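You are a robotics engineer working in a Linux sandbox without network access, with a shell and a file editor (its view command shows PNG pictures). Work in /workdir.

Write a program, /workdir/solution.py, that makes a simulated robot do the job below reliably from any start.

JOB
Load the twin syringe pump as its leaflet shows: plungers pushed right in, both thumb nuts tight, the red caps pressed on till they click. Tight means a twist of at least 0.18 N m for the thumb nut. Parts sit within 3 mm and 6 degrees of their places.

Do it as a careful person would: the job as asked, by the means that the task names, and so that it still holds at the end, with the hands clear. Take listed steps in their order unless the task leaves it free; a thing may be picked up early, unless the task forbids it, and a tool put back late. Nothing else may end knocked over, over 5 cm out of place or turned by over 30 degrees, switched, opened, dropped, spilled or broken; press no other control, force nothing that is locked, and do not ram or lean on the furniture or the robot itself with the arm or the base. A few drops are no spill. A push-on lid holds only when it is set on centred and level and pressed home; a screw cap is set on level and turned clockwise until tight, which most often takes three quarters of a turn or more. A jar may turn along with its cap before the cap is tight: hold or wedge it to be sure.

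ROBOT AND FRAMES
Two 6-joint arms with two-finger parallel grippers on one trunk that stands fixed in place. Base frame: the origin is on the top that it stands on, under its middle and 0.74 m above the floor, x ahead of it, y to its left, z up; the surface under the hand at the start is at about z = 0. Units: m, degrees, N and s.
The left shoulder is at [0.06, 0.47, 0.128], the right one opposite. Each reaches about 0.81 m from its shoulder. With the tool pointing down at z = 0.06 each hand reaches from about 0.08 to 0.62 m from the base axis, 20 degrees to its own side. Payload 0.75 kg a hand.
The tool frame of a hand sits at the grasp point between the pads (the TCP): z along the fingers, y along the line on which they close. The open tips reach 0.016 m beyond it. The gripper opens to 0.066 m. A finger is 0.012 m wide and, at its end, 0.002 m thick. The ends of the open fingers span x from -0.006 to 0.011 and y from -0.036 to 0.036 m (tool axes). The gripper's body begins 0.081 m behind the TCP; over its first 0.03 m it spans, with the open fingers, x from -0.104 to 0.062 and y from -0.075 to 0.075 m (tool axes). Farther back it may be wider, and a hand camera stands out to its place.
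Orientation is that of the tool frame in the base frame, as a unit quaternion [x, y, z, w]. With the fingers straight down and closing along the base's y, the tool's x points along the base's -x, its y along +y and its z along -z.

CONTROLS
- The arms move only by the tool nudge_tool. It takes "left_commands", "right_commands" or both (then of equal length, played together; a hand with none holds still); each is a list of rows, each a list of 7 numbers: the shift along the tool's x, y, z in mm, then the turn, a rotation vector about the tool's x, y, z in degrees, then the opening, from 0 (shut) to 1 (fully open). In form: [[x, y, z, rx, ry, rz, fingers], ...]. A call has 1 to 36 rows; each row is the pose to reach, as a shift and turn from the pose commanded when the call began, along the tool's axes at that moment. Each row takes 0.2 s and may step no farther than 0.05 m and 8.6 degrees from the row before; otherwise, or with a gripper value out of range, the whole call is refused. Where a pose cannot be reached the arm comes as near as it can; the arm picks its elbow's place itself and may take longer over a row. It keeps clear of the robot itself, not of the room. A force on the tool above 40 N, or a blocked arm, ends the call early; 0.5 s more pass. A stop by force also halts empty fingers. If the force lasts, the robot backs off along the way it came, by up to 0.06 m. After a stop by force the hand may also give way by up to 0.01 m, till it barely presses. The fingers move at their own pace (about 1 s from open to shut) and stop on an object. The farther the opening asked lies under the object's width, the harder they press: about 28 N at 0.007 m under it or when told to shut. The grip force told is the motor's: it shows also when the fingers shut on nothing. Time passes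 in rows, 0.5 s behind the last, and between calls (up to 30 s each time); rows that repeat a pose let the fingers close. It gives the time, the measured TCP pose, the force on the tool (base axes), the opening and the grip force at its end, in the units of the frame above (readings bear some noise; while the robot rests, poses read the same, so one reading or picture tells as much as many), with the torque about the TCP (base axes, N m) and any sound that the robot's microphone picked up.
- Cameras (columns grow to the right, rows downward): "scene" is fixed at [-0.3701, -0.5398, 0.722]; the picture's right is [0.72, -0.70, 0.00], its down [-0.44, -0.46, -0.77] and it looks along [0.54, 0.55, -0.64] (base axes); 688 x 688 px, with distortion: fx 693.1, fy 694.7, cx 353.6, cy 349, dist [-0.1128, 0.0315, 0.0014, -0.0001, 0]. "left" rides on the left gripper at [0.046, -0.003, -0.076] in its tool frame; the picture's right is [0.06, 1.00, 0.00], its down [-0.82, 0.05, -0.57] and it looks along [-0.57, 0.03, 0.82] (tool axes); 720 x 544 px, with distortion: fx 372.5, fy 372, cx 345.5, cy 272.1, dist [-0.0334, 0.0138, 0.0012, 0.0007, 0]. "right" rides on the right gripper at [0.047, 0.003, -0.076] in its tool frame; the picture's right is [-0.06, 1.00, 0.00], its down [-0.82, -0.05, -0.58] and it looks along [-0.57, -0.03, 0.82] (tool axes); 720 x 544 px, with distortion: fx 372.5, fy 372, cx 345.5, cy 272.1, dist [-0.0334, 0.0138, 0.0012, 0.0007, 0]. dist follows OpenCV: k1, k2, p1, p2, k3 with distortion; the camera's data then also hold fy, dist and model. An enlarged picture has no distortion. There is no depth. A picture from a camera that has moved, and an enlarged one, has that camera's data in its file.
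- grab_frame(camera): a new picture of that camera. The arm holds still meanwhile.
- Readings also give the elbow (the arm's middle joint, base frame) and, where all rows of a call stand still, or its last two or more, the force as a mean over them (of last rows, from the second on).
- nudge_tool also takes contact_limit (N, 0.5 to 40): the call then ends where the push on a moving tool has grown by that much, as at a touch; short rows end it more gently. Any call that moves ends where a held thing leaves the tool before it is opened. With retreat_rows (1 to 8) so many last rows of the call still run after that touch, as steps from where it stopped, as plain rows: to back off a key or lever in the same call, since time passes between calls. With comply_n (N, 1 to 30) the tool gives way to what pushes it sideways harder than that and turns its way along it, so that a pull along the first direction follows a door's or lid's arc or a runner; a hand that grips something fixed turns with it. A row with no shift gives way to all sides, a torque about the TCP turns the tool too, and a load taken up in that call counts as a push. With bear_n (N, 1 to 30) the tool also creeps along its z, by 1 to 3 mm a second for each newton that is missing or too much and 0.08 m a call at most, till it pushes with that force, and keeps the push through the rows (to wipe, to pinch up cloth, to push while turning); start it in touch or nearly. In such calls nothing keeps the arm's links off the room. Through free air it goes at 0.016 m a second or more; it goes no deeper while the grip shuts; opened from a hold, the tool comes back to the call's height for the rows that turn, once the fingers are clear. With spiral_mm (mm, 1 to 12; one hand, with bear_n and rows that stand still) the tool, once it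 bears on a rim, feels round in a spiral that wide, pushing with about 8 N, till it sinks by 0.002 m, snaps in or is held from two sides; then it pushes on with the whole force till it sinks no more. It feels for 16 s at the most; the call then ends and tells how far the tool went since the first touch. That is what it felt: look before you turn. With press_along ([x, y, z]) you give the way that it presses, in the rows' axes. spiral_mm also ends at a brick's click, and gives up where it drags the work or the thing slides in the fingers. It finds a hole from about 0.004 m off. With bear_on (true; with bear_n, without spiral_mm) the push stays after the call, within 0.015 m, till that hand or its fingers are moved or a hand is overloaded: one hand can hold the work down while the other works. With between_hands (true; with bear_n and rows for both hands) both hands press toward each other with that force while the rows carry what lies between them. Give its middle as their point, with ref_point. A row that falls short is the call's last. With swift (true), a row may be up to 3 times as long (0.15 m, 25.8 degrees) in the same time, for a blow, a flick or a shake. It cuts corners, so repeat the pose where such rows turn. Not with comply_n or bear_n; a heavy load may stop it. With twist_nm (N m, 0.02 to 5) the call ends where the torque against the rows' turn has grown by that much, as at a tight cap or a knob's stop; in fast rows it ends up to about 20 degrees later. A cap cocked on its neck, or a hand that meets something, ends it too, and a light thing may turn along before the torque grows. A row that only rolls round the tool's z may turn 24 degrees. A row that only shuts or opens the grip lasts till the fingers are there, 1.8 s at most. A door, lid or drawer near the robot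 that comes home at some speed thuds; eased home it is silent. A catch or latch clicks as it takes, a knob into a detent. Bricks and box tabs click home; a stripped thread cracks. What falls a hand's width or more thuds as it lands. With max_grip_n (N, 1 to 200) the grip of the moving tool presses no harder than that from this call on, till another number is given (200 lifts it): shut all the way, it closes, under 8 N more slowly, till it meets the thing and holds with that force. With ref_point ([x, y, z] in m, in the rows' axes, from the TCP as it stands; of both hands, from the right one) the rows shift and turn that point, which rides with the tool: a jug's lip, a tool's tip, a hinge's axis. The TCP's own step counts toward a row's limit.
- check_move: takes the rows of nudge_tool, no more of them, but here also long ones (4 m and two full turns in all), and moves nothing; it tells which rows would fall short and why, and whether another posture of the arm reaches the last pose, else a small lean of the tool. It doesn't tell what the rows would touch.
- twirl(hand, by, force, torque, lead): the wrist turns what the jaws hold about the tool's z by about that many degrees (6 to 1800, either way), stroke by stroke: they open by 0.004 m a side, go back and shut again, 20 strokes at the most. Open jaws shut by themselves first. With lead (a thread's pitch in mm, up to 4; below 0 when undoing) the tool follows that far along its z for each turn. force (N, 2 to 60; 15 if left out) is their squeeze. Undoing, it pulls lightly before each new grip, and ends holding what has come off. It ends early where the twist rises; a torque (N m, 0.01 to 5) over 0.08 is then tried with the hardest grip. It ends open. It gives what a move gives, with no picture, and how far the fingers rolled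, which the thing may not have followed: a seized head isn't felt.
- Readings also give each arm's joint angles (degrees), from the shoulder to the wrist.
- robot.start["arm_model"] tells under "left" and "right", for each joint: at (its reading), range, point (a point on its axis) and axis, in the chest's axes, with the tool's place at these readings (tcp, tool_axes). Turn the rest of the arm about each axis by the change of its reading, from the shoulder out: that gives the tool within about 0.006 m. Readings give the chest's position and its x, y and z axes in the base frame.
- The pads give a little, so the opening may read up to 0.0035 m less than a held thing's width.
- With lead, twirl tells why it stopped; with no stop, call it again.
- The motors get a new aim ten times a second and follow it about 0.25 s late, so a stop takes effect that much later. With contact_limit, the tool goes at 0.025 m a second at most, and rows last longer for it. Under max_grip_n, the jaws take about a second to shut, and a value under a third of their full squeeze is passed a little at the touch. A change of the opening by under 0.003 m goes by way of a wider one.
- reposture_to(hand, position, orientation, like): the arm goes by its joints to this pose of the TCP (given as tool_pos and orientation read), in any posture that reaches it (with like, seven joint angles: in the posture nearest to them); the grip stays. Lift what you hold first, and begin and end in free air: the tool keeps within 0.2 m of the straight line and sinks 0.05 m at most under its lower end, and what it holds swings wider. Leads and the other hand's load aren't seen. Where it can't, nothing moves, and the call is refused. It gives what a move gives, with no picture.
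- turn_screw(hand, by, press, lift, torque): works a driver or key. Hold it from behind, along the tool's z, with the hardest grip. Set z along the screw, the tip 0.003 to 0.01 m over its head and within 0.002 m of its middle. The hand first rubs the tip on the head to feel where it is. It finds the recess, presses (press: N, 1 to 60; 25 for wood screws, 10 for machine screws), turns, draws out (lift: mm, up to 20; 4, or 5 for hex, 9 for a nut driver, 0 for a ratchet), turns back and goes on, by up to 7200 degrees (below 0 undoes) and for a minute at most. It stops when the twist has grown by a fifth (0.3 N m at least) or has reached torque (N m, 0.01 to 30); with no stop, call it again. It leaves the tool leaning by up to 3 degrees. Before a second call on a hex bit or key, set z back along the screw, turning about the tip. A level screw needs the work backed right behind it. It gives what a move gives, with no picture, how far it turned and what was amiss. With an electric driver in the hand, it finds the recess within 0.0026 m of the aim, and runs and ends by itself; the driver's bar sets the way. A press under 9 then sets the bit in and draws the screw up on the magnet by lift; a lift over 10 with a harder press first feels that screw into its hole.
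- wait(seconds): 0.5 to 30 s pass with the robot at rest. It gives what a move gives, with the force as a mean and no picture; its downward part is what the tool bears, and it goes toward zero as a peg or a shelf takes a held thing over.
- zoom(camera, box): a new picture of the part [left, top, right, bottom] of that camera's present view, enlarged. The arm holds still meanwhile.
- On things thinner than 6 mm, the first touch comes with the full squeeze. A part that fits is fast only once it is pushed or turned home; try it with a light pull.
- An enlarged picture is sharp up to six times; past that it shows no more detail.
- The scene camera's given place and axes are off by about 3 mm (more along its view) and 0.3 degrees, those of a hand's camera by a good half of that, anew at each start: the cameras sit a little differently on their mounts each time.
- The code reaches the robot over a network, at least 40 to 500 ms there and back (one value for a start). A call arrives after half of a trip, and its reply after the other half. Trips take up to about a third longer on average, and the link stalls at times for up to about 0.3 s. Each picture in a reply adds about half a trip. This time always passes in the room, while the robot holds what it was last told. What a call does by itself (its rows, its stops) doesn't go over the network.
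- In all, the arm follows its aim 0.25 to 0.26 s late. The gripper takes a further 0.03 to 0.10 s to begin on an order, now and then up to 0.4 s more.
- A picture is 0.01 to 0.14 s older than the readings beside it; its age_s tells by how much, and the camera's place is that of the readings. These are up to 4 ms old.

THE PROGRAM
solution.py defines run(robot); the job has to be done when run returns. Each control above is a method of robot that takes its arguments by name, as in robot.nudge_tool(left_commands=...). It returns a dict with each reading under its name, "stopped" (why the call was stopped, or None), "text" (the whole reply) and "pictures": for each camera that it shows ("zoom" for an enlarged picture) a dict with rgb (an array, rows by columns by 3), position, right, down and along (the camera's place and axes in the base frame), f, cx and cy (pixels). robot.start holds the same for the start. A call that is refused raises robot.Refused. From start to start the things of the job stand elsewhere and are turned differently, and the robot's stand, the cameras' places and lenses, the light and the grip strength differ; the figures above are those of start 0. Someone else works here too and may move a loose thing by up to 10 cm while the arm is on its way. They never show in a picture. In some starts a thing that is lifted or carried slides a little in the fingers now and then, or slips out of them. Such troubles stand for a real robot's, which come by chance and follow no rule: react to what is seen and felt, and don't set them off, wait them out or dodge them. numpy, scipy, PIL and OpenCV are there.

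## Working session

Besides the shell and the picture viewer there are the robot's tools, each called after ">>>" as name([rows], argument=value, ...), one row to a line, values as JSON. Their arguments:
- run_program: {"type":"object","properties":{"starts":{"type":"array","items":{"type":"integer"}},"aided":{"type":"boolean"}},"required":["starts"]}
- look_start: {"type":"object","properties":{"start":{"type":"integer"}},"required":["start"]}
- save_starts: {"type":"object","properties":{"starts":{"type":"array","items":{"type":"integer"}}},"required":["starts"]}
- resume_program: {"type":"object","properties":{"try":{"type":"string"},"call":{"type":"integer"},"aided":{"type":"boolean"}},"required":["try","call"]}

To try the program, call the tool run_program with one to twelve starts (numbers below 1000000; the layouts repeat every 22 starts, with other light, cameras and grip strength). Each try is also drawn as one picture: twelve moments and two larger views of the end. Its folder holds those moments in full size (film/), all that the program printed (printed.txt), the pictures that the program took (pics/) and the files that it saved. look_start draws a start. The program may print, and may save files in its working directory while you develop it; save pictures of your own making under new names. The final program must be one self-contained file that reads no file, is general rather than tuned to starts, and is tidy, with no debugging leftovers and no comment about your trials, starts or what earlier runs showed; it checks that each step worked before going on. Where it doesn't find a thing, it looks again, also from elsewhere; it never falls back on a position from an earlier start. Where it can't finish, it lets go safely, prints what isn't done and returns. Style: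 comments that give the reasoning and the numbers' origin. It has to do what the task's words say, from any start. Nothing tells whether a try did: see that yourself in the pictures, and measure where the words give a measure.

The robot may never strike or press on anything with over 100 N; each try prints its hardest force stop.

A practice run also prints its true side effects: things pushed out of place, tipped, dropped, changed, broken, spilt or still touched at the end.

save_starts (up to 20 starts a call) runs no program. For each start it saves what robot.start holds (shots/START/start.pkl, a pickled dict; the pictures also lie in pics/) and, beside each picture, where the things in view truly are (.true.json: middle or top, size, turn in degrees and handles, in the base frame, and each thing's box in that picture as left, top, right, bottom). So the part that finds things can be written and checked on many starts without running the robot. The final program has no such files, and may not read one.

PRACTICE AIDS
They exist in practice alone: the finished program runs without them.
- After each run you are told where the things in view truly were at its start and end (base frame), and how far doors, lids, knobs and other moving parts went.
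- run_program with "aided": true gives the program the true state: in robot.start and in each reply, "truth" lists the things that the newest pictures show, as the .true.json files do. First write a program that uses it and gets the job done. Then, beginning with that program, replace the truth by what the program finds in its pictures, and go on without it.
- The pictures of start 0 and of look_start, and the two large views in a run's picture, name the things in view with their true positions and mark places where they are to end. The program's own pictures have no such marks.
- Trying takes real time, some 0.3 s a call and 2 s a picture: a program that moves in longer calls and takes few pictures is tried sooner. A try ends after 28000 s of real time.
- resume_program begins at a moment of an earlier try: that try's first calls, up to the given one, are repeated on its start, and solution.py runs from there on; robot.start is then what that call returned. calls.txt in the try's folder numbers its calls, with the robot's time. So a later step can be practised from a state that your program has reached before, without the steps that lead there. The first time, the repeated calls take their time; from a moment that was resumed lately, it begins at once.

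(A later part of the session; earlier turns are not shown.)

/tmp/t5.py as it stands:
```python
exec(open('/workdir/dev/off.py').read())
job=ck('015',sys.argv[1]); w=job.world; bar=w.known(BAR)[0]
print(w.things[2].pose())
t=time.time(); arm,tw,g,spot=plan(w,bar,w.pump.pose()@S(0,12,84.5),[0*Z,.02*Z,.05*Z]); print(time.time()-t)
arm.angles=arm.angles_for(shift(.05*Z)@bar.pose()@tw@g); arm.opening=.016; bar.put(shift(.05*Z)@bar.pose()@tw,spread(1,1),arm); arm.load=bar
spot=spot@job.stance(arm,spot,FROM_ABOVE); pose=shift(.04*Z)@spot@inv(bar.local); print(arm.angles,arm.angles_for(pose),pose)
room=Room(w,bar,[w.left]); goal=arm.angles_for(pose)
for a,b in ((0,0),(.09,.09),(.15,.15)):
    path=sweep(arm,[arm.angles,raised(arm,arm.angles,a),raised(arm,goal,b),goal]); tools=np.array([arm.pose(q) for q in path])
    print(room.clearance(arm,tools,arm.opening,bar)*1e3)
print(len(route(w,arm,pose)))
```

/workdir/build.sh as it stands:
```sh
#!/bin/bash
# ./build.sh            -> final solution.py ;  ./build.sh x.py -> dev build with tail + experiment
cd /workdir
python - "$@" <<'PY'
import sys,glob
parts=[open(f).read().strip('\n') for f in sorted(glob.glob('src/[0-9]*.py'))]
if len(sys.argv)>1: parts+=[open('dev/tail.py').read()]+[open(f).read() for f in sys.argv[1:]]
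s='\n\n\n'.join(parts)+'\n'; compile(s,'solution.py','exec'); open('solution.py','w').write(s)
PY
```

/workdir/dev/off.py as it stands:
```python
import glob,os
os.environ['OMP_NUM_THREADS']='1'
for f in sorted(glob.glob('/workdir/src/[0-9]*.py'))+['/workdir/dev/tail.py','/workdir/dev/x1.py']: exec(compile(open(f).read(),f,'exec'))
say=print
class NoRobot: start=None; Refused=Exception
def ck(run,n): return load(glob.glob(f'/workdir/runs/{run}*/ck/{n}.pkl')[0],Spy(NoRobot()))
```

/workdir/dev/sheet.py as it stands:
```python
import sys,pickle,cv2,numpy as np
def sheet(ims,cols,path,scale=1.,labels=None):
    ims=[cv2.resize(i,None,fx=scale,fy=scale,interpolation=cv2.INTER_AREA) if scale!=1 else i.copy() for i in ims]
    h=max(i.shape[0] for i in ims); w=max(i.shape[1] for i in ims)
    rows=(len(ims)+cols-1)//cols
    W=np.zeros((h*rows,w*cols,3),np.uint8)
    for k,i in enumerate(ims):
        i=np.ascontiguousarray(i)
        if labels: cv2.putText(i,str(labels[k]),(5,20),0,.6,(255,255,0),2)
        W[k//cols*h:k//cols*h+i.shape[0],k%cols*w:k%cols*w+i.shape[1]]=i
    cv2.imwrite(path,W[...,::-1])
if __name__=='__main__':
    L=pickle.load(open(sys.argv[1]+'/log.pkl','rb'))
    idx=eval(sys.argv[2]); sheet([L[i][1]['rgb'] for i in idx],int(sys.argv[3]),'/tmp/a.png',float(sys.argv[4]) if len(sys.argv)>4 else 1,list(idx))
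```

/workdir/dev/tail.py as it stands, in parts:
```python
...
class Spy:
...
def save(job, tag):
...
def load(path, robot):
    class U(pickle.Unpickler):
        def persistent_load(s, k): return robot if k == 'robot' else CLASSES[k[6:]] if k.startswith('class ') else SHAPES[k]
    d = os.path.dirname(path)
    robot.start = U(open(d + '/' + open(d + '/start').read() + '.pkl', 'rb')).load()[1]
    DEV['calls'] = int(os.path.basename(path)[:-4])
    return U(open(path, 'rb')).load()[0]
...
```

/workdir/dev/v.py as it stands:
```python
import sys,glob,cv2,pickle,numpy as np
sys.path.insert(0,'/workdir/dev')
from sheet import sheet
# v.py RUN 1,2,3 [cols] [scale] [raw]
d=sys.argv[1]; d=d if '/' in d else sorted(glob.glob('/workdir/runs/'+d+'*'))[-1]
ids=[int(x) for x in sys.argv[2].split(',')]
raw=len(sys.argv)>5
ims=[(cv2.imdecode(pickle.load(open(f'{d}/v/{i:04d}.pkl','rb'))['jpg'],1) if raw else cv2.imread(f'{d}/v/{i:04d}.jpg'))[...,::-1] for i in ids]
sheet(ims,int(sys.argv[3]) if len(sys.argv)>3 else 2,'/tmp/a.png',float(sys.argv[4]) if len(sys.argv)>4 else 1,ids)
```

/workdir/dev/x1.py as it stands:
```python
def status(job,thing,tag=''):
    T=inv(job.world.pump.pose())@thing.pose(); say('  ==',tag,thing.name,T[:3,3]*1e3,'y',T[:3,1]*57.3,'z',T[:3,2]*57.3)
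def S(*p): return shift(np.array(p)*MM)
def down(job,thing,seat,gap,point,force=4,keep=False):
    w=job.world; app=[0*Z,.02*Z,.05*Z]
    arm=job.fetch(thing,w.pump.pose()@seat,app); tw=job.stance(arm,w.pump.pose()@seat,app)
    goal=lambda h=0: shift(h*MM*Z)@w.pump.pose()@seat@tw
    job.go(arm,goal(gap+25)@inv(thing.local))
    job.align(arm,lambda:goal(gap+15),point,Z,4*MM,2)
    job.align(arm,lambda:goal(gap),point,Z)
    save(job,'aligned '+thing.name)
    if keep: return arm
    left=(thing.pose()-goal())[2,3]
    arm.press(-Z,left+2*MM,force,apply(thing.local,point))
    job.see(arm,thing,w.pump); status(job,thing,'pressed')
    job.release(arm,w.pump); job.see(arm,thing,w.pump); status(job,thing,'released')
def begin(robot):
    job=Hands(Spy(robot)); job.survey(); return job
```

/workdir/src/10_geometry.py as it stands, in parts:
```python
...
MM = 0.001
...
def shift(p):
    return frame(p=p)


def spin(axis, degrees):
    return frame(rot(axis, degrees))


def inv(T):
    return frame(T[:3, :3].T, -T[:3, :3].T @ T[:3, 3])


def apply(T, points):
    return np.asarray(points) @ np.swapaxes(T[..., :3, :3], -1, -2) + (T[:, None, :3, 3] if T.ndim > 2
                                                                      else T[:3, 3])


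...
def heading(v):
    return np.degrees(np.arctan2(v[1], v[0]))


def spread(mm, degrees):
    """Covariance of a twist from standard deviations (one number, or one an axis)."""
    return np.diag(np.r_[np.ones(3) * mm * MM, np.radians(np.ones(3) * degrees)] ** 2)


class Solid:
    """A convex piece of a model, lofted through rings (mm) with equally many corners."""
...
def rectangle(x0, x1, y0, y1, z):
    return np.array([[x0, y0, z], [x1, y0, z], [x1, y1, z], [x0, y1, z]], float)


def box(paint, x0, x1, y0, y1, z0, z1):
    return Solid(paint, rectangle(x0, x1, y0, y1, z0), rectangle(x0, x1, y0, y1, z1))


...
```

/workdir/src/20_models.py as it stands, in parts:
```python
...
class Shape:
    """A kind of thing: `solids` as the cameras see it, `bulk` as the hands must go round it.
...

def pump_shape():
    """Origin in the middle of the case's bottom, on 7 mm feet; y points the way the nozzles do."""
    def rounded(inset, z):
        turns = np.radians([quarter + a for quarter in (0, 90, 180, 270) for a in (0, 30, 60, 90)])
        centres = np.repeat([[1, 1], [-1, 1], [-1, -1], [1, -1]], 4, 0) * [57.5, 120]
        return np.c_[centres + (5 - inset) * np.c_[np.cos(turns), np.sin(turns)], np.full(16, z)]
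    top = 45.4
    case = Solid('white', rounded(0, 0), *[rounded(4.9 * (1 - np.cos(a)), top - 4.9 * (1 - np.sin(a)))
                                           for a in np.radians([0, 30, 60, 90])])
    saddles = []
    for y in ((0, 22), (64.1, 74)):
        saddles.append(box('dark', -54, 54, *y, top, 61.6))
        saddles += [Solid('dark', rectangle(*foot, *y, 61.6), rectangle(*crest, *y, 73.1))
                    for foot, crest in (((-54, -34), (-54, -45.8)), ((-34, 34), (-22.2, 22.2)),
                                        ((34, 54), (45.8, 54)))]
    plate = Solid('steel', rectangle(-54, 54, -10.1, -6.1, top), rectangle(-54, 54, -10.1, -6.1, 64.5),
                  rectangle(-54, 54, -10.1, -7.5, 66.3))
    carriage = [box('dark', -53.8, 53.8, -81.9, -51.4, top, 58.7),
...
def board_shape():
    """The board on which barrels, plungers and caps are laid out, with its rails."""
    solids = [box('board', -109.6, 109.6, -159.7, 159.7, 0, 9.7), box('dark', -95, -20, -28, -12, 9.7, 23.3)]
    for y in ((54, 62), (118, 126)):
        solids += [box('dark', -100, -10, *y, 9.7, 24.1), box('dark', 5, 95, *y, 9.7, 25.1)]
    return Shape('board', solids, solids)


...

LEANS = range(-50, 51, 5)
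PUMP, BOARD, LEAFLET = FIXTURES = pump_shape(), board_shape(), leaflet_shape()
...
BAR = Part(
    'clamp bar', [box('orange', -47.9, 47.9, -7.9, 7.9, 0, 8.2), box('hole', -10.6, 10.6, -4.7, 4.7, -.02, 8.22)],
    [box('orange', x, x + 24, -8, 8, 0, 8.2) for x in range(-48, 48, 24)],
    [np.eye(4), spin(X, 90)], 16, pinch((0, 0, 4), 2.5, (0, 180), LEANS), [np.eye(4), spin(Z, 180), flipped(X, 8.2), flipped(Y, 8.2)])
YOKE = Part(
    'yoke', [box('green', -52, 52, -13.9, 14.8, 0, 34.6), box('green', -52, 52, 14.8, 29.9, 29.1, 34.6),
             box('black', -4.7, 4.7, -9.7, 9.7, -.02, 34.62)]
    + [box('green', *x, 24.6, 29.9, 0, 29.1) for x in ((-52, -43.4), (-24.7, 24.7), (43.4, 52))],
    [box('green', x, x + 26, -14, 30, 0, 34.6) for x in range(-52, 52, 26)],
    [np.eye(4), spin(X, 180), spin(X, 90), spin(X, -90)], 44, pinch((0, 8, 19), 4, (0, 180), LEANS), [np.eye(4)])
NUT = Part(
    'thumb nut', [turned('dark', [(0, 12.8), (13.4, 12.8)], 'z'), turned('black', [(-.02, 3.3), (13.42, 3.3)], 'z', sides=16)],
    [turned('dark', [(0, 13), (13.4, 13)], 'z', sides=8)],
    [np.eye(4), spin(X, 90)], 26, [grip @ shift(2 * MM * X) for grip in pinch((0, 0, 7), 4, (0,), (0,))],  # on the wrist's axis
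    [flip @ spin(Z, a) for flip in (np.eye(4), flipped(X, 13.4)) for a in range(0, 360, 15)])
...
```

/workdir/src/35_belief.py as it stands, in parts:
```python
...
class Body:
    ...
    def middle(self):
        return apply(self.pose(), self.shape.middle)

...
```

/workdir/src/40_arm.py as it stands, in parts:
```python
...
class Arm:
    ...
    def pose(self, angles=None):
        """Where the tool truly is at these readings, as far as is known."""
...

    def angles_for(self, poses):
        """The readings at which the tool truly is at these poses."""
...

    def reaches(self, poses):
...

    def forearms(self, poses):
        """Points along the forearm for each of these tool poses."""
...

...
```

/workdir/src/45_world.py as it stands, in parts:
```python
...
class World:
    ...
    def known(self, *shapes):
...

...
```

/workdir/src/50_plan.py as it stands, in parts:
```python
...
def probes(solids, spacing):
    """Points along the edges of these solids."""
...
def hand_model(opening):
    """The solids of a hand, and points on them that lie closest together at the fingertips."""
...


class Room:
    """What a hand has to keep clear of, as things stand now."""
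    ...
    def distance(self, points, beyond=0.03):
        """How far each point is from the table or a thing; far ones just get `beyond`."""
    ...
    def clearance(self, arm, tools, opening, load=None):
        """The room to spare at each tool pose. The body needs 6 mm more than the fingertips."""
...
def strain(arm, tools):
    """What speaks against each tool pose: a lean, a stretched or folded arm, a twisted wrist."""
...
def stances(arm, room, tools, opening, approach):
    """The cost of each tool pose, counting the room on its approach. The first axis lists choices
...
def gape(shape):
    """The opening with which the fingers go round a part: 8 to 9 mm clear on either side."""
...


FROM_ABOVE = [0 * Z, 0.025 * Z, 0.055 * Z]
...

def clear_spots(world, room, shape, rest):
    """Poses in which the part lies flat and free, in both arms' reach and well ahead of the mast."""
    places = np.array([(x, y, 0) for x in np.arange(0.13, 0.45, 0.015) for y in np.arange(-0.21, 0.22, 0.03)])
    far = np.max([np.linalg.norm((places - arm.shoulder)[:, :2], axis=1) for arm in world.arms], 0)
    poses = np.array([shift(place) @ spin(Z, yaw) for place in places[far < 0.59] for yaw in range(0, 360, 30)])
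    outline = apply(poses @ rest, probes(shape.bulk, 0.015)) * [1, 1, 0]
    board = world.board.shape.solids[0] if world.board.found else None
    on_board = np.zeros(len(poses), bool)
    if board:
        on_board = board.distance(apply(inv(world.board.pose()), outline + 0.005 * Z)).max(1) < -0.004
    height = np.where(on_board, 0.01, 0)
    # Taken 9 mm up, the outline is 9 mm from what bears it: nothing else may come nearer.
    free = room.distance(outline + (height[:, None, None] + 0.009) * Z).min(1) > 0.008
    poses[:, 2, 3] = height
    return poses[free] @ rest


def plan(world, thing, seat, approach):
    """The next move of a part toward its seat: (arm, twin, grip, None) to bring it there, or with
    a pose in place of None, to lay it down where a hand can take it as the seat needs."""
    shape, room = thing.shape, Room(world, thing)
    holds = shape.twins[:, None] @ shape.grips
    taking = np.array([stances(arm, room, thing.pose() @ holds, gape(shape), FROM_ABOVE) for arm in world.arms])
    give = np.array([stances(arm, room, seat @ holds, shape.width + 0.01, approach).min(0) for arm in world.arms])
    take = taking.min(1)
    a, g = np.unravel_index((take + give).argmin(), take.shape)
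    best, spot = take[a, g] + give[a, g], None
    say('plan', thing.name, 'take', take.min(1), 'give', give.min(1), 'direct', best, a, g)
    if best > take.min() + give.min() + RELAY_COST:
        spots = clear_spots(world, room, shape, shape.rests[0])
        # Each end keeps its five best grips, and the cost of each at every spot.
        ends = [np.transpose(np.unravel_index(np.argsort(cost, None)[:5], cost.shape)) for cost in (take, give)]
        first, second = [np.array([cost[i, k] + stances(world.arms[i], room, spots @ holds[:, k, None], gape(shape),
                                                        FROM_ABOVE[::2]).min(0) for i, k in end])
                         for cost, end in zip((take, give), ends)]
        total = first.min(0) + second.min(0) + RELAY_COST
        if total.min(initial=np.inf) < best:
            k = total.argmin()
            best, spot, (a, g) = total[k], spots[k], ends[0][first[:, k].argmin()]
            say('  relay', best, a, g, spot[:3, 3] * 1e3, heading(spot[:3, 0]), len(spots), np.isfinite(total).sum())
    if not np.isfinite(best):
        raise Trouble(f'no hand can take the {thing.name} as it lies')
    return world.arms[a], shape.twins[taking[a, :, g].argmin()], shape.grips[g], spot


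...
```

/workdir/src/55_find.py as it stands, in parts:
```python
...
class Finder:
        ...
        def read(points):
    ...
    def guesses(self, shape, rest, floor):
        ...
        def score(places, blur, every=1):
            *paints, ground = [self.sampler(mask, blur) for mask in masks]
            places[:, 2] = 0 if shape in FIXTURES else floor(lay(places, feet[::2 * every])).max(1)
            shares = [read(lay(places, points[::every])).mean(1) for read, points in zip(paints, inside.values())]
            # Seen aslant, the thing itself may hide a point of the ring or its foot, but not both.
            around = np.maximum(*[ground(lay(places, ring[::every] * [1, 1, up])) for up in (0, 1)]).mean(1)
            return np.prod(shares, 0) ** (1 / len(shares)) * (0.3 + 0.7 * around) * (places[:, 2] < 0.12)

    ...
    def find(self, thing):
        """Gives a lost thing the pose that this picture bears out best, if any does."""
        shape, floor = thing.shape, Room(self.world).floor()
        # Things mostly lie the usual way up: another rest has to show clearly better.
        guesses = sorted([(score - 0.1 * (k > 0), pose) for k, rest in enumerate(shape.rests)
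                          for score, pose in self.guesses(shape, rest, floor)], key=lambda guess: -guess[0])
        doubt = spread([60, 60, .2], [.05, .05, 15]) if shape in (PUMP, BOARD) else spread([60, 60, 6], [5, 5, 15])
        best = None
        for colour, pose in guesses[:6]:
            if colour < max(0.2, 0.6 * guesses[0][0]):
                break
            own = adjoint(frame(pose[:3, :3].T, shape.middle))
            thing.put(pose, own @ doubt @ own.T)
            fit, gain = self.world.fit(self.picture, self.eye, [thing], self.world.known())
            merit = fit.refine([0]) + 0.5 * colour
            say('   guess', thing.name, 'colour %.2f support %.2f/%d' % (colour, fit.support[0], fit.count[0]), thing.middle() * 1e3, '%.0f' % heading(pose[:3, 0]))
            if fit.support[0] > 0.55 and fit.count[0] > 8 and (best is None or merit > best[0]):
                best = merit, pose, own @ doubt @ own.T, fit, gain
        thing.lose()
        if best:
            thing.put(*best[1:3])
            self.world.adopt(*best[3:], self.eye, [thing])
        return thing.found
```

```bash
cd /workdir && cat > /tmp/t6.py <<'E'
exec(open('/workdir/dev/off.py').read())
job=ck('015',81); w=job.world; bar=w.known(BAR)[0]
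for t in w.known(): print(t.name,t.middle()*1e3,heading(t.pose()[:3,0]))
room=Room(w,bar); spots=clear_spots(w,room,BAR,BAR.rests[0]); print(len(spots))
holds=BAR.twins[:,None]@BAR.grips
for s in spots:
    if heading(s[:3,0])>=-1 and heading(s[:3,0])<179:
        c=[stances(a,room,s@holds,gape(BAR),FROM_ABOVE).min(0) for a in w.arms]
        print(s[:3,3]*1e3,round(heading(s[:3,0])),[(round(x.min(),1),LEANS[x.argmin()%21]) for x in c])
E
python /tmp/t6.py | sed 's/np.float64//g'
```

```text
pump [181.  118.3  57.6] 0.906843181058024
board [ 165.8 -207.8   12.4] 0.8323427219701458
leaflet [435.2  76.  148.9] -8.225638373817914
barrel [146.3 161.3  83.1] 0.9087613303950686
barrel [214.4 162.4  82.4] 0.8532875110112381
plunger [ 236.4 -122.    32.7] 0.10140170637908341
plunger [ 185.6 -121.7   32.9] 0.091842438890998
clamp bar [  -9.8 -253.4    5.9] 135.5799672291223
yoke [ 339.2 -217.    16.9] -175.96181813080125
cap [ 128.2 -227.1   29. ] -175.7407692216722
cap [  83.2 -230.6   28.9] 173.4376269903496
thumb nut [ 154.8 -243.3   30.3] -127.55098607516109
thumb nut [ 262.9 -274.5   16.6] -121.08016053468907
268
[130. -30.   0.] 0 [((inf), -50), ((inf), -50)]
[145. -30.   0.] 0 [((inf), -50), ((inf), -50)]
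[160. -30.   0.] 0 [((inf), -50), ((inf), -50)]
[175. -30.   0.] 0 [((inf), -50), ((inf), -50)]
[190. -30.   0.] 0 [((inf), -50), ((inf), -50)]
[205. -30.   0.] 0 [((inf), -50), ((inf), -50)]
[220. -30.   0.] 0 [((inf), -50), ((inf), -50)]
[235. -30.   0.] 0 [((inf), -50), ((inf), -50)]
[250. -30.   0.] 0 [((inf), -50), ((inf), -50)]
[265. -30.   0.] 0 [((inf), -50), ((inf), -50)]
[265.  30.   0.] 90 [((inf), -50), ((inf), -50)]
[265.  60.   0.] 90 [((inf), -50), ((inf), -50)]
[280. -30.   0.] 0 [((inf), -50), ((inf), -50)]
[280.  30.   0.] 90 [((inf), -50), ((inf), -50)]
[280.  60.   0.] 90 [((inf), -50), ((inf), -50)]
[295. -60.   0.] 90 [((inf), -50), ((inf), -50)]
[295. -30.   0.] 0 [((inf), -50), ((inf), -50)]
[295. -30.   0.] 90 [((inf), -50), ((inf), -50)]
[295. -30.   0.] 120 [((inf), -50), ((inf), -50)]
[295.   0.   0.] 30 [((inf), -50), ((inf), -50)]
[295.   0.   0.] 90 [((inf), -50), ((inf), -50)]
[295.   0.   0.] 120 [((inf), -50), ((inf), -50)]
[295.  30.   0.] 90 [((inf), -50), ((inf), -50)]
[295.  30.   0.] 120 [((inf), -50), ((inf), -50)]
[295.  60.   0.] 60 [((inf), -50), ((inf), -50)]
[295.  60.   0.] 90 [((inf), -50), ((inf), -50)]
[295.  60.   0.] 120 [((inf), -50), ((inf), -50)]
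[310. -60.   0.] 90 [((inf), -50), ((inf), -50)]
[310. -60.   0.] 120 [((inf), -50), ((inf), -50)]
[310. -30.   0.] 0 [((inf), -50), ((inf), -50)]
[310. -30.   0.] 90 [((inf), -50), ((inf), -50)]
[310. -30.   0.] 120 [((inf), -50), ((inf), -50)]
[310. -30.   0.] 150 [((inf), -50), ((inf), -50)]
[310.   0.   0.] 0 [((inf), -50), ((inf), -50)]
[310.   0.   0.] 30 [((inf), -50), ((inf), -50)]
[310.   0.   0.] 60 [((inf), -50), ((inf), -50)]
[310.   0.   0.] 90 [((inf), -50), ((inf), -50)]
[310.   0.   0.] 120 [((inf), -50), ((inf), -50)]
[310.   0.   0.] 150 [((inf), -50), ((inf), -50)]
[310.  30.   0.] 0 [((inf), -50), ((inf), -50)]
[310.  30.   0.] 30 [((inf), -50), ((inf), -50)]
[310.  30.   0.] 90 [((inf), -50), ((inf), -50)]
[310.  30.   0.] 120 [((inf), -50), ((inf), -50)]
[310.  30.   0.] 150 [((inf), -50), ((inf), -50)]
[310.  60.   0.] 0 [((inf), -50), ((inf), -50)]
[310.  60.   0.] 90 [((inf), -50), ((inf), -50)]
[310.  60.   0.] 120 [((inf), -50), ((inf), -50)]
[310.  60.   0.] 150 [((inf), -50), ((inf), -50)]
[325. -30.   0.] 0 [((inf), -50), ((inf), -50)]
[325. -30.   0.] 60 [((inf), -50), ((inf), -50)]
[325. -30.   0.] 90 [((inf), -50), ((inf), -50)]
[325. -30.   0.] 120 [((inf), -50), ((inf), -50)]
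[325. -30.   0.] 150 [((inf), -50), ((inf), -50)]
[325.   0.   0.] 0 [((inf), -50), ((inf), -50)]
[325.   0.   0.] 30 [((inf), -50), ((inf), -50)]
[325.   0.   0.] 60 [((inf), -50), ((inf), -50)]
[325.   0.   0.] 90 [((inf), -50), ((inf), -50)]
[325.   0.   0.] 120 [((inf), -50), ((inf), -50)]
[325.   0.   0.] 150 [((inf), -50), ((inf), -50)]
[325.  30.   0.] 0 [((inf), -50), ((inf), -50)]
[325.  30.   0.] 30 [((inf), -50), ((inf), -50)]
[325.  30.   0.] 60 [((inf), -50), ((inf), -50)]
[325.  30.   0.] 120 [((inf), -50), ((inf), -50)]
[325.  30.   0.] 150 [((inf), -50), ((inf), -50)]
[340. -30.   0.] 0 [((inf), -50), ((inf), -50)]
[340. -30.   0.] 30 [((inf), -50), ((inf), -50)]
[340. -30.   0.] 60 [((inf), -50), ((inf), -50)]
[340. -30.   0.] 90 [((inf), -50), ((inf), -50)]
[340. -30.   0.] 120 [((inf), -50), ((inf), -50)]
[340. -30.   0.] 150 [((inf), -50), ((inf), -50)]
[340.   0.   0.] 0 [((inf), -50), ((inf), -50)]
[340.   0.   0.] 30 [((inf), -50), ((inf), -50)]
[340.   0.   0.] 60 [((inf), -50), ((inf), -50)]
[340.   0.   0.] 90 [((inf), -50), ((inf), -50)]
[340.   0.   0.] 120 [((inf), -50), ((inf), -50)]
[340.   0.   0.] 150 [((inf), -50), ((inf), -50)]
[340.  30.   0.] 0 [((inf), -50), ((inf), -50)]
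[340.  30.   0.] 30 [((inf), -50), ((inf), -50)]
[340.  30.   0.] 60 [((inf), -50), ((inf), -50)]
[340.  30.   0.] 120 [((inf), -50), ((inf), -50)]
[340.  30.   0.] 150 [((inf), -50), ((inf), -50)]
[355. -30.   0.] 0 [((inf), -50), ((inf), -50)]
[355. -30.   0.] 30 [((inf), -50), ((inf), -50)]
[355. -30.   0.] 60 [((inf), -50), ((inf), -50)]
[355. -30.   0.] 90 [((inf), -50), ((inf), -50)]
[355. -30.   0.] 120 [((inf), -50), ((inf), -50)]
[355. -30.   0.] 150 [((inf), -50), ((inf), -50)]
[355.   0.   0.] 0 [((inf), -50), ((inf), -50)]
[355.   0.   0.] 30 [((inf), -50), ((inf), -50)]
[355.   0.   0.] 60 [((inf), -50), ((inf), -50)]
[355.   0.   0.] 90 [((inf), -50), ((inf), -50)]
[355.   0.   0.] 120 [((inf), -50), ((inf), -50)]
[355.   0.   0.] 150 [((inf), -50), ((inf), -50)]
[355.  30.   0.] 0 [((inf), -50), ((inf), -50)]
[355.  30.   0.] 30 [((inf), -50), ((inf), -50)]
[355.  30.   0.] 60 [((inf), -50), ((inf), -50)]
[355.  30.   0.] 90 [((inf), -50), ((inf), -50)]
[355.  30.   0.] 150 [((inf), -50), ((inf), -50)]
[370. -30.   0.] 0 [((inf), -50), ((inf), -50)]
[370. -30.   0.] 30 [((inf), -50), ((inf), -50)]
[370. -30.   0.] 60 [((inf), -50), ((inf), -50)]
[370. -30.   0.] 90 [((inf), -50), ((inf), -50)]
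[370. -30.   0.] 120 [((inf), -50), ((inf), -50)]
[370. -30.   0.] 150 [((inf), -50), ((inf), -50)]
[370.   0.   0.] 0 [((inf), -50), ((inf), -50)]
[370.   0.   0.] 30 [((inf), -50), ((inf), -50)]
[370.   0.   0.] 60 [((inf), -50), ((inf), -50)]
[370.   0.   0.] 90 [((inf), -50), ((inf), -50)]
[370.   0.   0.] 120 [((inf), -50), ((inf), -50)]
[370.   0.   0.] 150 [((inf), -50), ((inf), -50)]
[370.  30.   0.] 0 [((inf), -50), ((inf), -50)]
[370.  30.   0.] 30 [((inf), -50), ((inf), -50)]
[370.  30.   0.] 60 [((inf), -50), ((inf), -50)]
[370.  30.   0.] 90 [((inf), -50), ((inf), -50)]
[370.  30.   0.] 120 [((inf), -50), ((inf), -50)]
[370.  30.   0.] 150 [((inf), -50), ((inf), -50)]
[385.   0.   0.] 0 [((inf), -50), ((inf), -50)]
[385.   0.   0.] 30 [((inf), -50), ((inf), -50)]
[385.   0.   0.] 60 [((inf), -50), ((inf), -50)]
[385.   0.   0.] 90 [((inf), -50), ((inf), -50)]
[385.   0.   0.] 120 [((inf), -50), ((inf), -50)]
[385.   0.   0.] 150 [((inf), -50), ((inf), -50)]
[400.   0.   0.] 0 [((inf), -50), ((inf), -50)]
[400.   0.   0.] 30 [((inf), -50), ((inf), -50)]
[400.   0.   0.] 60 [((inf), -50), ((inf), -50)]
[400.   0.   0.] 90 [((inf), -50), ((inf), -50)]
[400.   0.   0.] 120 [((inf), -50), ((inf), -50)]
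[400.   0.   0.] 150 [((inf), -50), ((inf), -50)]
[415.   0.   0.] 0 [((inf), -50), ((inf), -50)]
[415.   0.   0.] 30 [((inf), -50), ((inf), -50)]
[415.   0.   0.] 60 [((inf), -50), ((inf), -50)]
[415.   0.   0.] 90 [((inf), -50), ((inf), -50)]
[415.   0.   0.] 120 [((inf), -50), ((inf), -50)]
[415.   0.   0.] 150 [((inf), -50), ((inf), -50)]
```

```bash
cd /workdir && cat > /tmp/t6.py <<'E'
exec(open('/workdir/dev/off.py').read())
job=ck('015',81); w=job.world; bar=w.known(BAR)[0]
room=Room(w,bar); s=shift([.295,-.03,0])@spin(Z,90)@BAR.rests[0]
holds=BAR.twins[:,None]@BAR.grips
T=(s@holds)[:2,10]; print(strain(w.right,T),room.clearance(w.right,T,gape(BAR))*1e3, room.distance(w.right.forearms(T),.07)*1e3,w.right.reaches(T),T[0],w.right.angles_for(T))
print(room.clearance(w.right,shift(.055*Z)@T,gape(BAR))*1e3,w.right.reaches(shift(.055*Z)@T))
print(w.right.errors*[[1]*6+[1e3]*3][0][0],w.left.errors)
sol,pts=hand_model(.033); d=room.distance(apply(T[0],pts)); print(pts[d.argmin()]*1e3,d.min()*1e3)
E
python /tmp/t6.py
```

```text
[0.  1.4] [-13.3 -15. ] [[70. 70. 70. 70. 70. 70. 70.]
 [70. 70. 70. 70. 70. 70. 70.]] [ True  True] [[-0.  -1.   0.   0.3]
 [-1.   0.   0.  -0. ]
 [-0.   0.  -1.   0. ]
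 [ 0.   0.   0.   1. ]] [[ 62.   36.   77.2   0.   66.8 -28. ]
 [ 61.8  35.3  78.4  -0.   66.3 151.8]]
[13.3  7.4] [ True  True]
[0. 0. 0. 0. 0. 0. 0. 0. 0. 0. 0. 0. 0. 0. 0. 0. 0. 0.] [ 1.8 -0.6  0.2 -3.8  0.8 -2.4  0.   0.  -0.   0.1 -0.   0.  -0.2  0.1  0.1  0.   0.  -0. ]
[ 62. -75. -81.] -7.327966525377294
```

```bash
cd /workdir && ls runs/015_start0/v | grep jpg | tr '\n' ' '; python dev/v.py 015 59,81 2 1 raw
```

```text
0010.jpg 0015.jpg 0017.jpg 0022.jpg 0025.jpg 0028.jpg 0031.jpg 0039.jpg 0042.jpg 0045.jpg 0047.jpg 0053.jpg 0060.jpg 0063.jpg 0069.jpg 0078.jpg 0081.jpg 0086.jpg 0088.jpg 0092.jpg 0099.jpg Traceback (most recent call last):
  File "/workdir/dev/v.py", line 8, in <module>
    ims=[(cv2.imdecode(pickle.load(open(f'{d}/v/{i:04d}.pkl','rb'))['jpg'],1) if raw else cv2.imread(f'{d}/v/{i:04d}.jpg'))[...,::-1] for i in ids]
                                   ~~~~^^^^^^^^^^^^^^^^^^^^^^^^^^^
FileNotFoundError: [Errno 2] No such file or directory: '/workdir/runs/015_start0/v/0059.pkl'
```

```bash
cd /workdir && python dev/v.py 015 60,69 2 1
```

```text
(no output)
```

View /tmp/a.png

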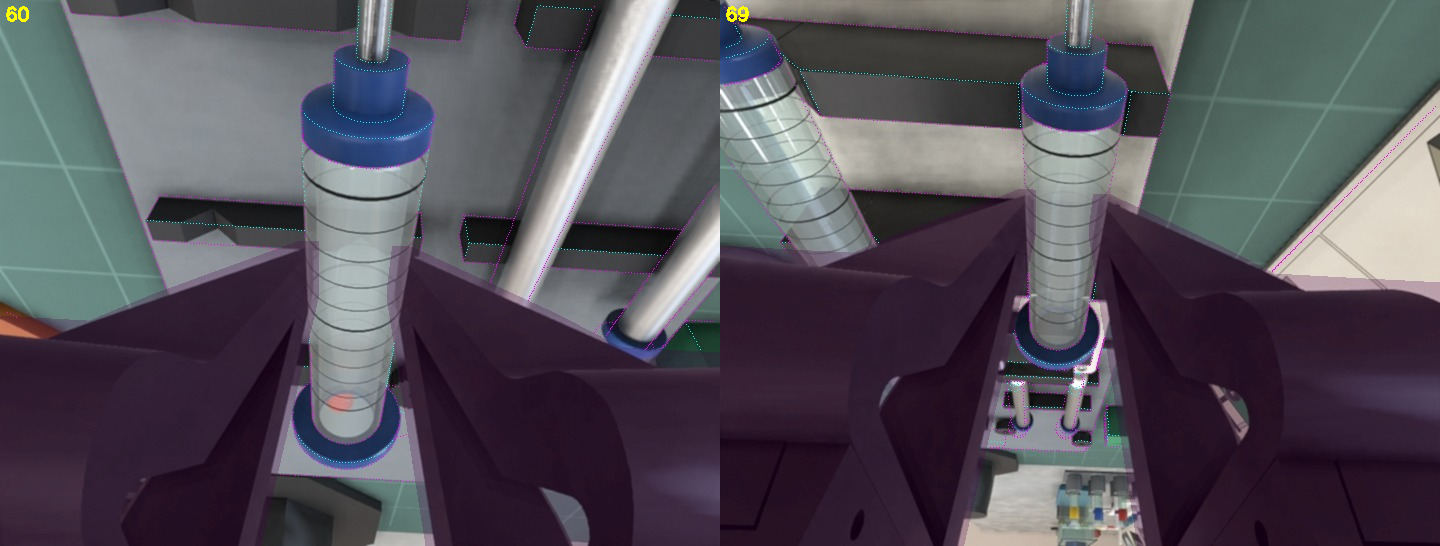

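```bash
cd /workdir && python - <<'E'
p='src/20_models.py'; s=open(p).read()
s=s.replace('''def pump_shape():''','''def notched(x0, x1, y0, y1, bottom, vertex, top, notches):
    """A dark rail with right-angled V notches."""
    wide = top - vertex
    feet = zip((x0, *notches), (*notches, x1))
    crests = zip((x0, *np.add(notches, wide)), (*np.subtract(notches, wide), x1))
    return [box('dark', x0, x1, y0, y1, bottom, vertex)] + [
        Solid('dark', rectangle(*foot, y0, y1, vertex), rectangle(*crest, y0, y1, top)) for foot, crest in zip(feet, crests)]


def pump_shape():''')
a=s.index("    saddles = []"); b=s.index("    plate = ")
s=s[:a]+'''    saddles = [piece for y in ((0, 22), (64.1, 74)) for piece in notched(-54, 54, *y, top, 61.6, 73.1, (-34, 34))]
'''+s[b:]
a=s.index("    solids = [box('board'"); b=s.index("    return Shape('board'")
s=s[:a]+'''    solids = [box('board', -109.6, 109.6, -159.7, 159.7, 0, 9.7)] + notched(-95, -20, -28, -12, 9.7, 19.9, 23.3, (-80, -35))
    for y in ((54, 62), (118, 126)):
        solids += notched(-100, -10, *y, 9.7, 15.6, 24.1, (-80, -30)) + notched(5, 95, *y, 9.7, 19.2, 25.1, (25, 75))
'''+s[b:]
open(p,'w').write(s)
p='src/50_plan.py'; s=open(p).read()
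a=s.index("def clear_spots"); b=s.index("def plan")
s=s[:a]+'''def clear_spots(world, room, shape):
    """Poses in which the part lies flat and free, in both arms' reach and well ahead of the mast."""
    board, slab, rest = world.board.pose(), BOARD.solids[0], shape.rests[0]
    poses = [shift([x, y, 0]) @ spin(Z, yaw) for x in np.arange(0.1, 0.4, 0.015) for y in np.arange(-0.18, 0.19, 0.02)
             for yaw in range(0, 360, 30 if shape is not NUT else 360)
             if max(np.hypot(*(arm.shoulder[:2] - [x, y])) for arm in world.arms) < 0.62]
    outline = apply(rest, probes(shape.bulk, 0.015)) * [1, 1, 0]
    poses = np.array(poses)
    poses[slab.distance(apply(inv(board) @ poses, outline + 0.005 * Z)).max(1) < -0.004, 2, 3] = slab.corners[:, 2].max()
    if shape in (BAR, YOKE):  # long enough to lie across a pair of rails, on the flats between their notches
        poses = np.r_[poses, [board @ shift(np.array(place) * MM) @ spin(Z, yaw)
                              for place in ((-55, 90, 24.1), (50, 90, 25.1)) for yaw in (90, -90)]]
    # Taken 9 mm up, the outline is 9 mm from what bears it: nothing else may come nearer.
    return poses[room.distance(apply(poses, outline + 0.009 * Z)).min(1) > 0.008] @ rest


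'''+s[b:]
s=s.replace("clear_spots(world, room, shape, shape.rests[0])","clear_spots(world, room, shape)")
s=s.replace("""        # Each end keeps its five best grips, and the cost of each at every spot.
        ends = [np.transpose(np.unravel_index(np.argsort(cost, None)[:5], cost.shape)) for cost in (take, give)]""","""        # Each end keeps its twelve best grips, and the cost of each at every spot.
        ends = [np.transpose(np.unravel_index(np.argsort(cost, None)[:12], cost.shape)) for cost in (take, give)]""")
open(p,'w').write(s)
p='src/20_models.py'; s=open(p).read()
s=s.replace("LEANS = range(-50, 51, 5)","LEANS = range(-50, 51, 10)")
open(p,'w').write(s)
p='src/55_find.py'; s=open(p).read()
s=s.replace("doubt = spread([60, 60, .2], [.05, .05, 15]) if shape in (PUMP, BOARD) else spread([60, 60, 6], [5, 5, 15])","""# The pump and the board stand level, the leaflet as nearly as it is known; parts may lie on an edge.
        sink, rock = {PUMP: (.2, .05), BOARD: (.2, .05), LEAFLET: (1.5, .5)}.get(shape, (6, 5))
        doubt = spread([60, 60, sink], [rock, rock, 15])""")
s=s.replace("""(0.3 + 0.7 * around) * (places[:, 2] < 0.12)""","""(0.3 + 0.7 * around) * np.maximum(1 - 4 * places[:, 2], 0)""")
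s=s.replace("""            return np.prod(shares""","""            # One picture leaves the height open, and lying high on something is the less likely.
            return np.prod(shares""")
open(p,'w').write(s)
E
sed -i 's/^print(w.things.2..pose())/w.things[2].local[2,3]-=.017/' /tmp/t5.py; python /tmp/t5.py 81 | head -4
```

```text
plan clamp bar take [inf 0.1] give [0.3 inf] direct inf 0 0
  relay 4.239187581735315 1 16 [ 109.5 -118.6   23.8] 90.83235052097284 94 2
6.564881324768066
[108.7 -15.2 138.3  -0.8  57.2 -26.4] [ 82.    6.  111.5  -0.   62.5  -8.8] [[ 0.  -1.  -0.   0.1]
```

```bash
cd /workdir && cat > dev/x3.py <<'E'
def run(robot):
    job=load('/workdir/runs/015_start0/ck/81.pkl',Spy(robot)); w=job.world; w.things[2].local[2,3]-=.017
    save(job,'bar'); down(job,w.known(BAR)[0],S(0,12,84.5),24,np.zeros(3))
    save(job,'nut'); arm=down(job,w.known(NUT)[0],S(0,12,93),16,np.zeros(3),keep=True)
    save(job,'end')
E
./build.sh dev/x1.py dev/x3.py
```

```text
(no output)
```

>>> resume_program(try="015_start0", call=81)

```text
start 0: the program crashed; ended at 261 s after 82 calls; force stops 0; side effects: none; picture: runs/016_start0/film.png
truly, at the start (base frame, m): syringe pump middle [0.18, 0.12, 0.056], turned -90.0 degrees; syringe barrel middle [0.08, -0.114, 0.029], turned -95.0 degrees; plunger middle [0.185, -0.116, 0.029], turned -94.0 degrees; syringe barrel middle [0.13, -0.113, 0.029], turned -93.0 degrees; plunger middle [0.235, -0.116, 0.029], turned -78.0 degrees; clamp bar middle [-0.011, -0.247, 0.005], turned -135.0 degrees; pusher yoke middle [0.332, -0.216, 0.017], turned 94.0 degrees; tip cap middle [0.08, -0.225, 0.029], turned 0.0 degrees; thumb nut middle [0.161, -0.234, 0.017], turned -99.0 degrees; tip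 cap middle [0.125, -0.225, 0.029], turned 0.0 degrees; thumb nut middle [0.256, -0.271, 0.017], turned 79.0 degrees; green collection tube middle [0.399, -0.552, 0.043], turned -90.0 degrees; red collection tube middle [0.355, -0.552, 0.043], turned -90.0 degrees; vacuum gauge middle [0.449, -0.552, 0.03], turned -90.0 degrees; blue collection tube middle [0.311, -0.552, 0.043], turned -90.0 degrees; extraction cartridge middle [0.399, -0.6, 0.043], turned -90.0 degrees
truly, at the end (base frame, m): syringe pump middle [0.18, 0.12, 0.056], turned -90.0 degrees; syringe barrel middle [0.146, 0.164, 0.082], turned -79.0 degrees; plunger middle [0.185, -0.116, 0.029], turned -80.0 degrees; syringe barrel middle [0.214, 0.165, 0.082], turned -100.0 degrees; plunger middle [0.235, -0.116, 0.029], turned -79.0 degrees; clamp bar middle [0.18, 0.133, 0.096], turned -91.0 degrees; pusher yoke middle [0.332, -0.216, 0.017], turned 94.0 degrees; tip cap middle [0.08, -0.225, 0.029], turned 0.0 degrees; thumb nut middle [0.161, -0.234, 0.017], turned -99.0 degrees; tip cap middle [0.125, -0.225, 0.029], turned 0.0 degrees; thumb nut middle [0.256, -0.271, 0.017], turned 79.0 degrees; syringe pump leaflet middle [0.445, 0.084, 0.133], turned -98.0 degrees; blue collection tube middle [0.311, -0.552, 0.043], turned -90.0 degrees; red collection tube middle [0.355, -0.552, 0.043], turned -90.0 degrees; yellow collection tube middle [0.267, -0.552, 0.043], turned -90.0 degrees; extraction cartridge middle [0.313, -0.599, 0.043], turned -90.0 degrees
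Traceback (most recent call last):
  File "solution.py", line 1653, in run
    save(job,'nut'); arm=down(job,w.known(NUT)[0],S(0,12,93),16,np.zeros(3),keep=True)
                         ~~~~^^^^^^^^^^^^^^^^^^^^^^^^^^^^^^^^^^^^^^^^^^^^^^^^^^^^^^^^^
  File "solution.py", line 1634, in down
    arm=job.fetch(thing,w.pump.pose()@seat,app); tw=job.stance(arm,w.pump.pose()@seat,app)
  File "solution.py", line 1532, in fetch
    arm, twin, grip, spot = plan(self.world, thing, seat, approach)
                            ~~~~^^^^^^^^^^^^^^^^^^^^^^^^^^^^^^^^^^^
  File "solution.py", line 1173, in plan
    raise Trouble(f'no hand can take the {thing.name} as it lies')
<run_path>.Trouble: no hand can take the thumb nut as it lies
```

```bash
cd /workdir && cut -c1-190 runs/016_start0/log.txt | grep -v guess | tail -60
```

```text
[81] CHECKPOINT bar
[81] plan clamp bar take [inf 0.1] give [0.3 inf] direct inf 0 0
[81]   relay 4.239187581735315 1 16 [ 109.5 -118.6   23.8] 90.83235052097284 94 2
[86] look right board 0.73/121 clamp 0.87/100 cam [ -2.3 -11.4 -12.1   3.1  -0.4   1.9] 0.8s
[88] look right board 0.56/113 clamp 0.96/155 cam [-0.1 -1.7  0.2 -0.2  0.3  0.3] 0.7s
[96] look right board 0.55/67 clamp 0.97/155 cam [-0.  -0.6  0.2 -0.2  0.2  0.1] 0.3s
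[101] look right board 0.60/144 clamp 0.96/128 cam [ 0.5  0.9 -1.5 -0.2  0.3  0.2] 0.6s
[101] held [ 0.5  0.  -0.6 -0.   0.3 -0.1] 0.015 27.9
[103] look right pump 0.55/72 board 0.84/338 clamp 0.96/97 cam [ 2.5  0.7  3.6 -0.4 -0.   0.1] 1.6s
[106]    press gone 4.9 push 0.0 [-0.4 -1.8  0. ] F [-0.2  1.7  5. ]
[107]    press gone 5.5 push 0.0 [-0.2 -1.3  0. ] F [-1.6 -3.2 13.2]
[108]    press gone 5.6 push 0.7 [-0.2 -1.1  0. ] F [-0.4 -5.7 13.2]
[109]    press gone 5.6 push 1.3 [-0.1 -0.9  0. ] F [-0.5 -6.9 15.1]
[110]    press gone 5.8 push 2.0 [ 0.2 -1.   0. ] F [-1.6 -7.5 15.9]
[114] look right pump 0.67/19 board 0.84/329 clamp 0.97/133 cam [-0.8 -0.9 -0.6 -0.1  0.   0.1] 0.2s
[114] plan clamp bar take [0.5 0. ] give [0.3 inf] direct 1.1278666065028768 0 6
[121] look left board 0.78/418 clamp 0.94/111 cam [-0.9 -0.7  1.2  0.2  0.2  0. ] 0.2s
[125] look left board 0.76/379 clamp 0.97/127 cam [ 0.5  1.  -0.2 -0.  -0.2 -0.1] 0.2s
[133] look left board 0.74/353 clamp 0.97/143 cam [-0.4  0.2 -0.2  0.1  0.   0. ] 0.2s
[142] look left board 0.77/337 clamp 0.93/120 cam [-0.4 -0.1  0.1 -0.2  0.2  0. ] 0.2s
[142] held [ 1.   0.2 -1.2  0.7 -0.5  0.2] 0.015 27.7
[145] look left pump 0.84/349 board 0.92/79 clamp 0.89/90 cam [-0.5 -0.7 -0.7  0.1 -0.2 -0. ] 0.3s
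[145] align [1.1 1.4 0.3] [-0.1  0.4  0.3]
[149] look left pump 0.82/356 board 0.85/21 clamp 0.92/89 cam [-0.3  0.2 -0.1 -0.   0.   0. ] 0.3s
[149] align [-0.   0.1  0.5] [ 0.2  0.2 -0.2]
[149] CHECKPOINT aligned clamp bar
[150]    press gone 4.2 push 0.0 [ 0.5 -1.1  0. ] F [ 0.3 -0.7  1.9]
[151]    press gone 8.5 push 0.0 [ 0.3 -0.3  0. ] F [-0.5 -0.2  3.1]
[152]    press gone 13.5 push 0.0 [1.  0.1 0. ] F [ 0.5 -1.5  2.6]
[153]    press gone 17.7 push 0.0 [0.3 0.6 0. ] F [ 0.8 -1.4  3.9]
[154]    press gone 20.6 push 0.0 [0.2 0.1 0. ] F [-0.4  0.2  4.7]
[155]    press gone 20.7 push 0.0 [ 0.9 -0.4  0. ] F [-0.5 -0.1  9.5]
[156]    press gone 20.8 push 1.3 [ 0.8 -0.4  0. ] F [-1.1 -1.3 14.8]
[157]    press gone 20.8 push 2.7 [ 0.8 -0.4  0. ] F [-1.4  0.6 15.3]
[158]    press gone 20.8 push 4.0 [ 0.8 -0.5  0. ] F [-0.7  2.3 19.4]
[160] look left pump 0.78/283 board 0.19/1 clamp 0.93/88 | pump 0.78/283 clamp 0.93/89 cam [ 0.1 -0.2 -0.   0.  -0.   0.1] 0.5s
[160]   == pressed clamp bar [ 0.3 12.4 85.2] y [ 0.7 57.3  0.3] z [ 0.2 -0.3 57.3]
[163] look left pump 0.80/360 board 0.90/75 clamp 0.98/88 cam [-0.   0.1 -0.   0.  -0.1 -0.1] 0.3s
[163]   == released clamp bar [-0.6 12.6 86.2] y [ 0.6 57.3  0.2] z [ 0.3 -0.2 57.3]
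[163] CHECKPOINT nut
[163] plan thumb nut take [inf inf] give [0.4 inf] direct inf 0 0
```

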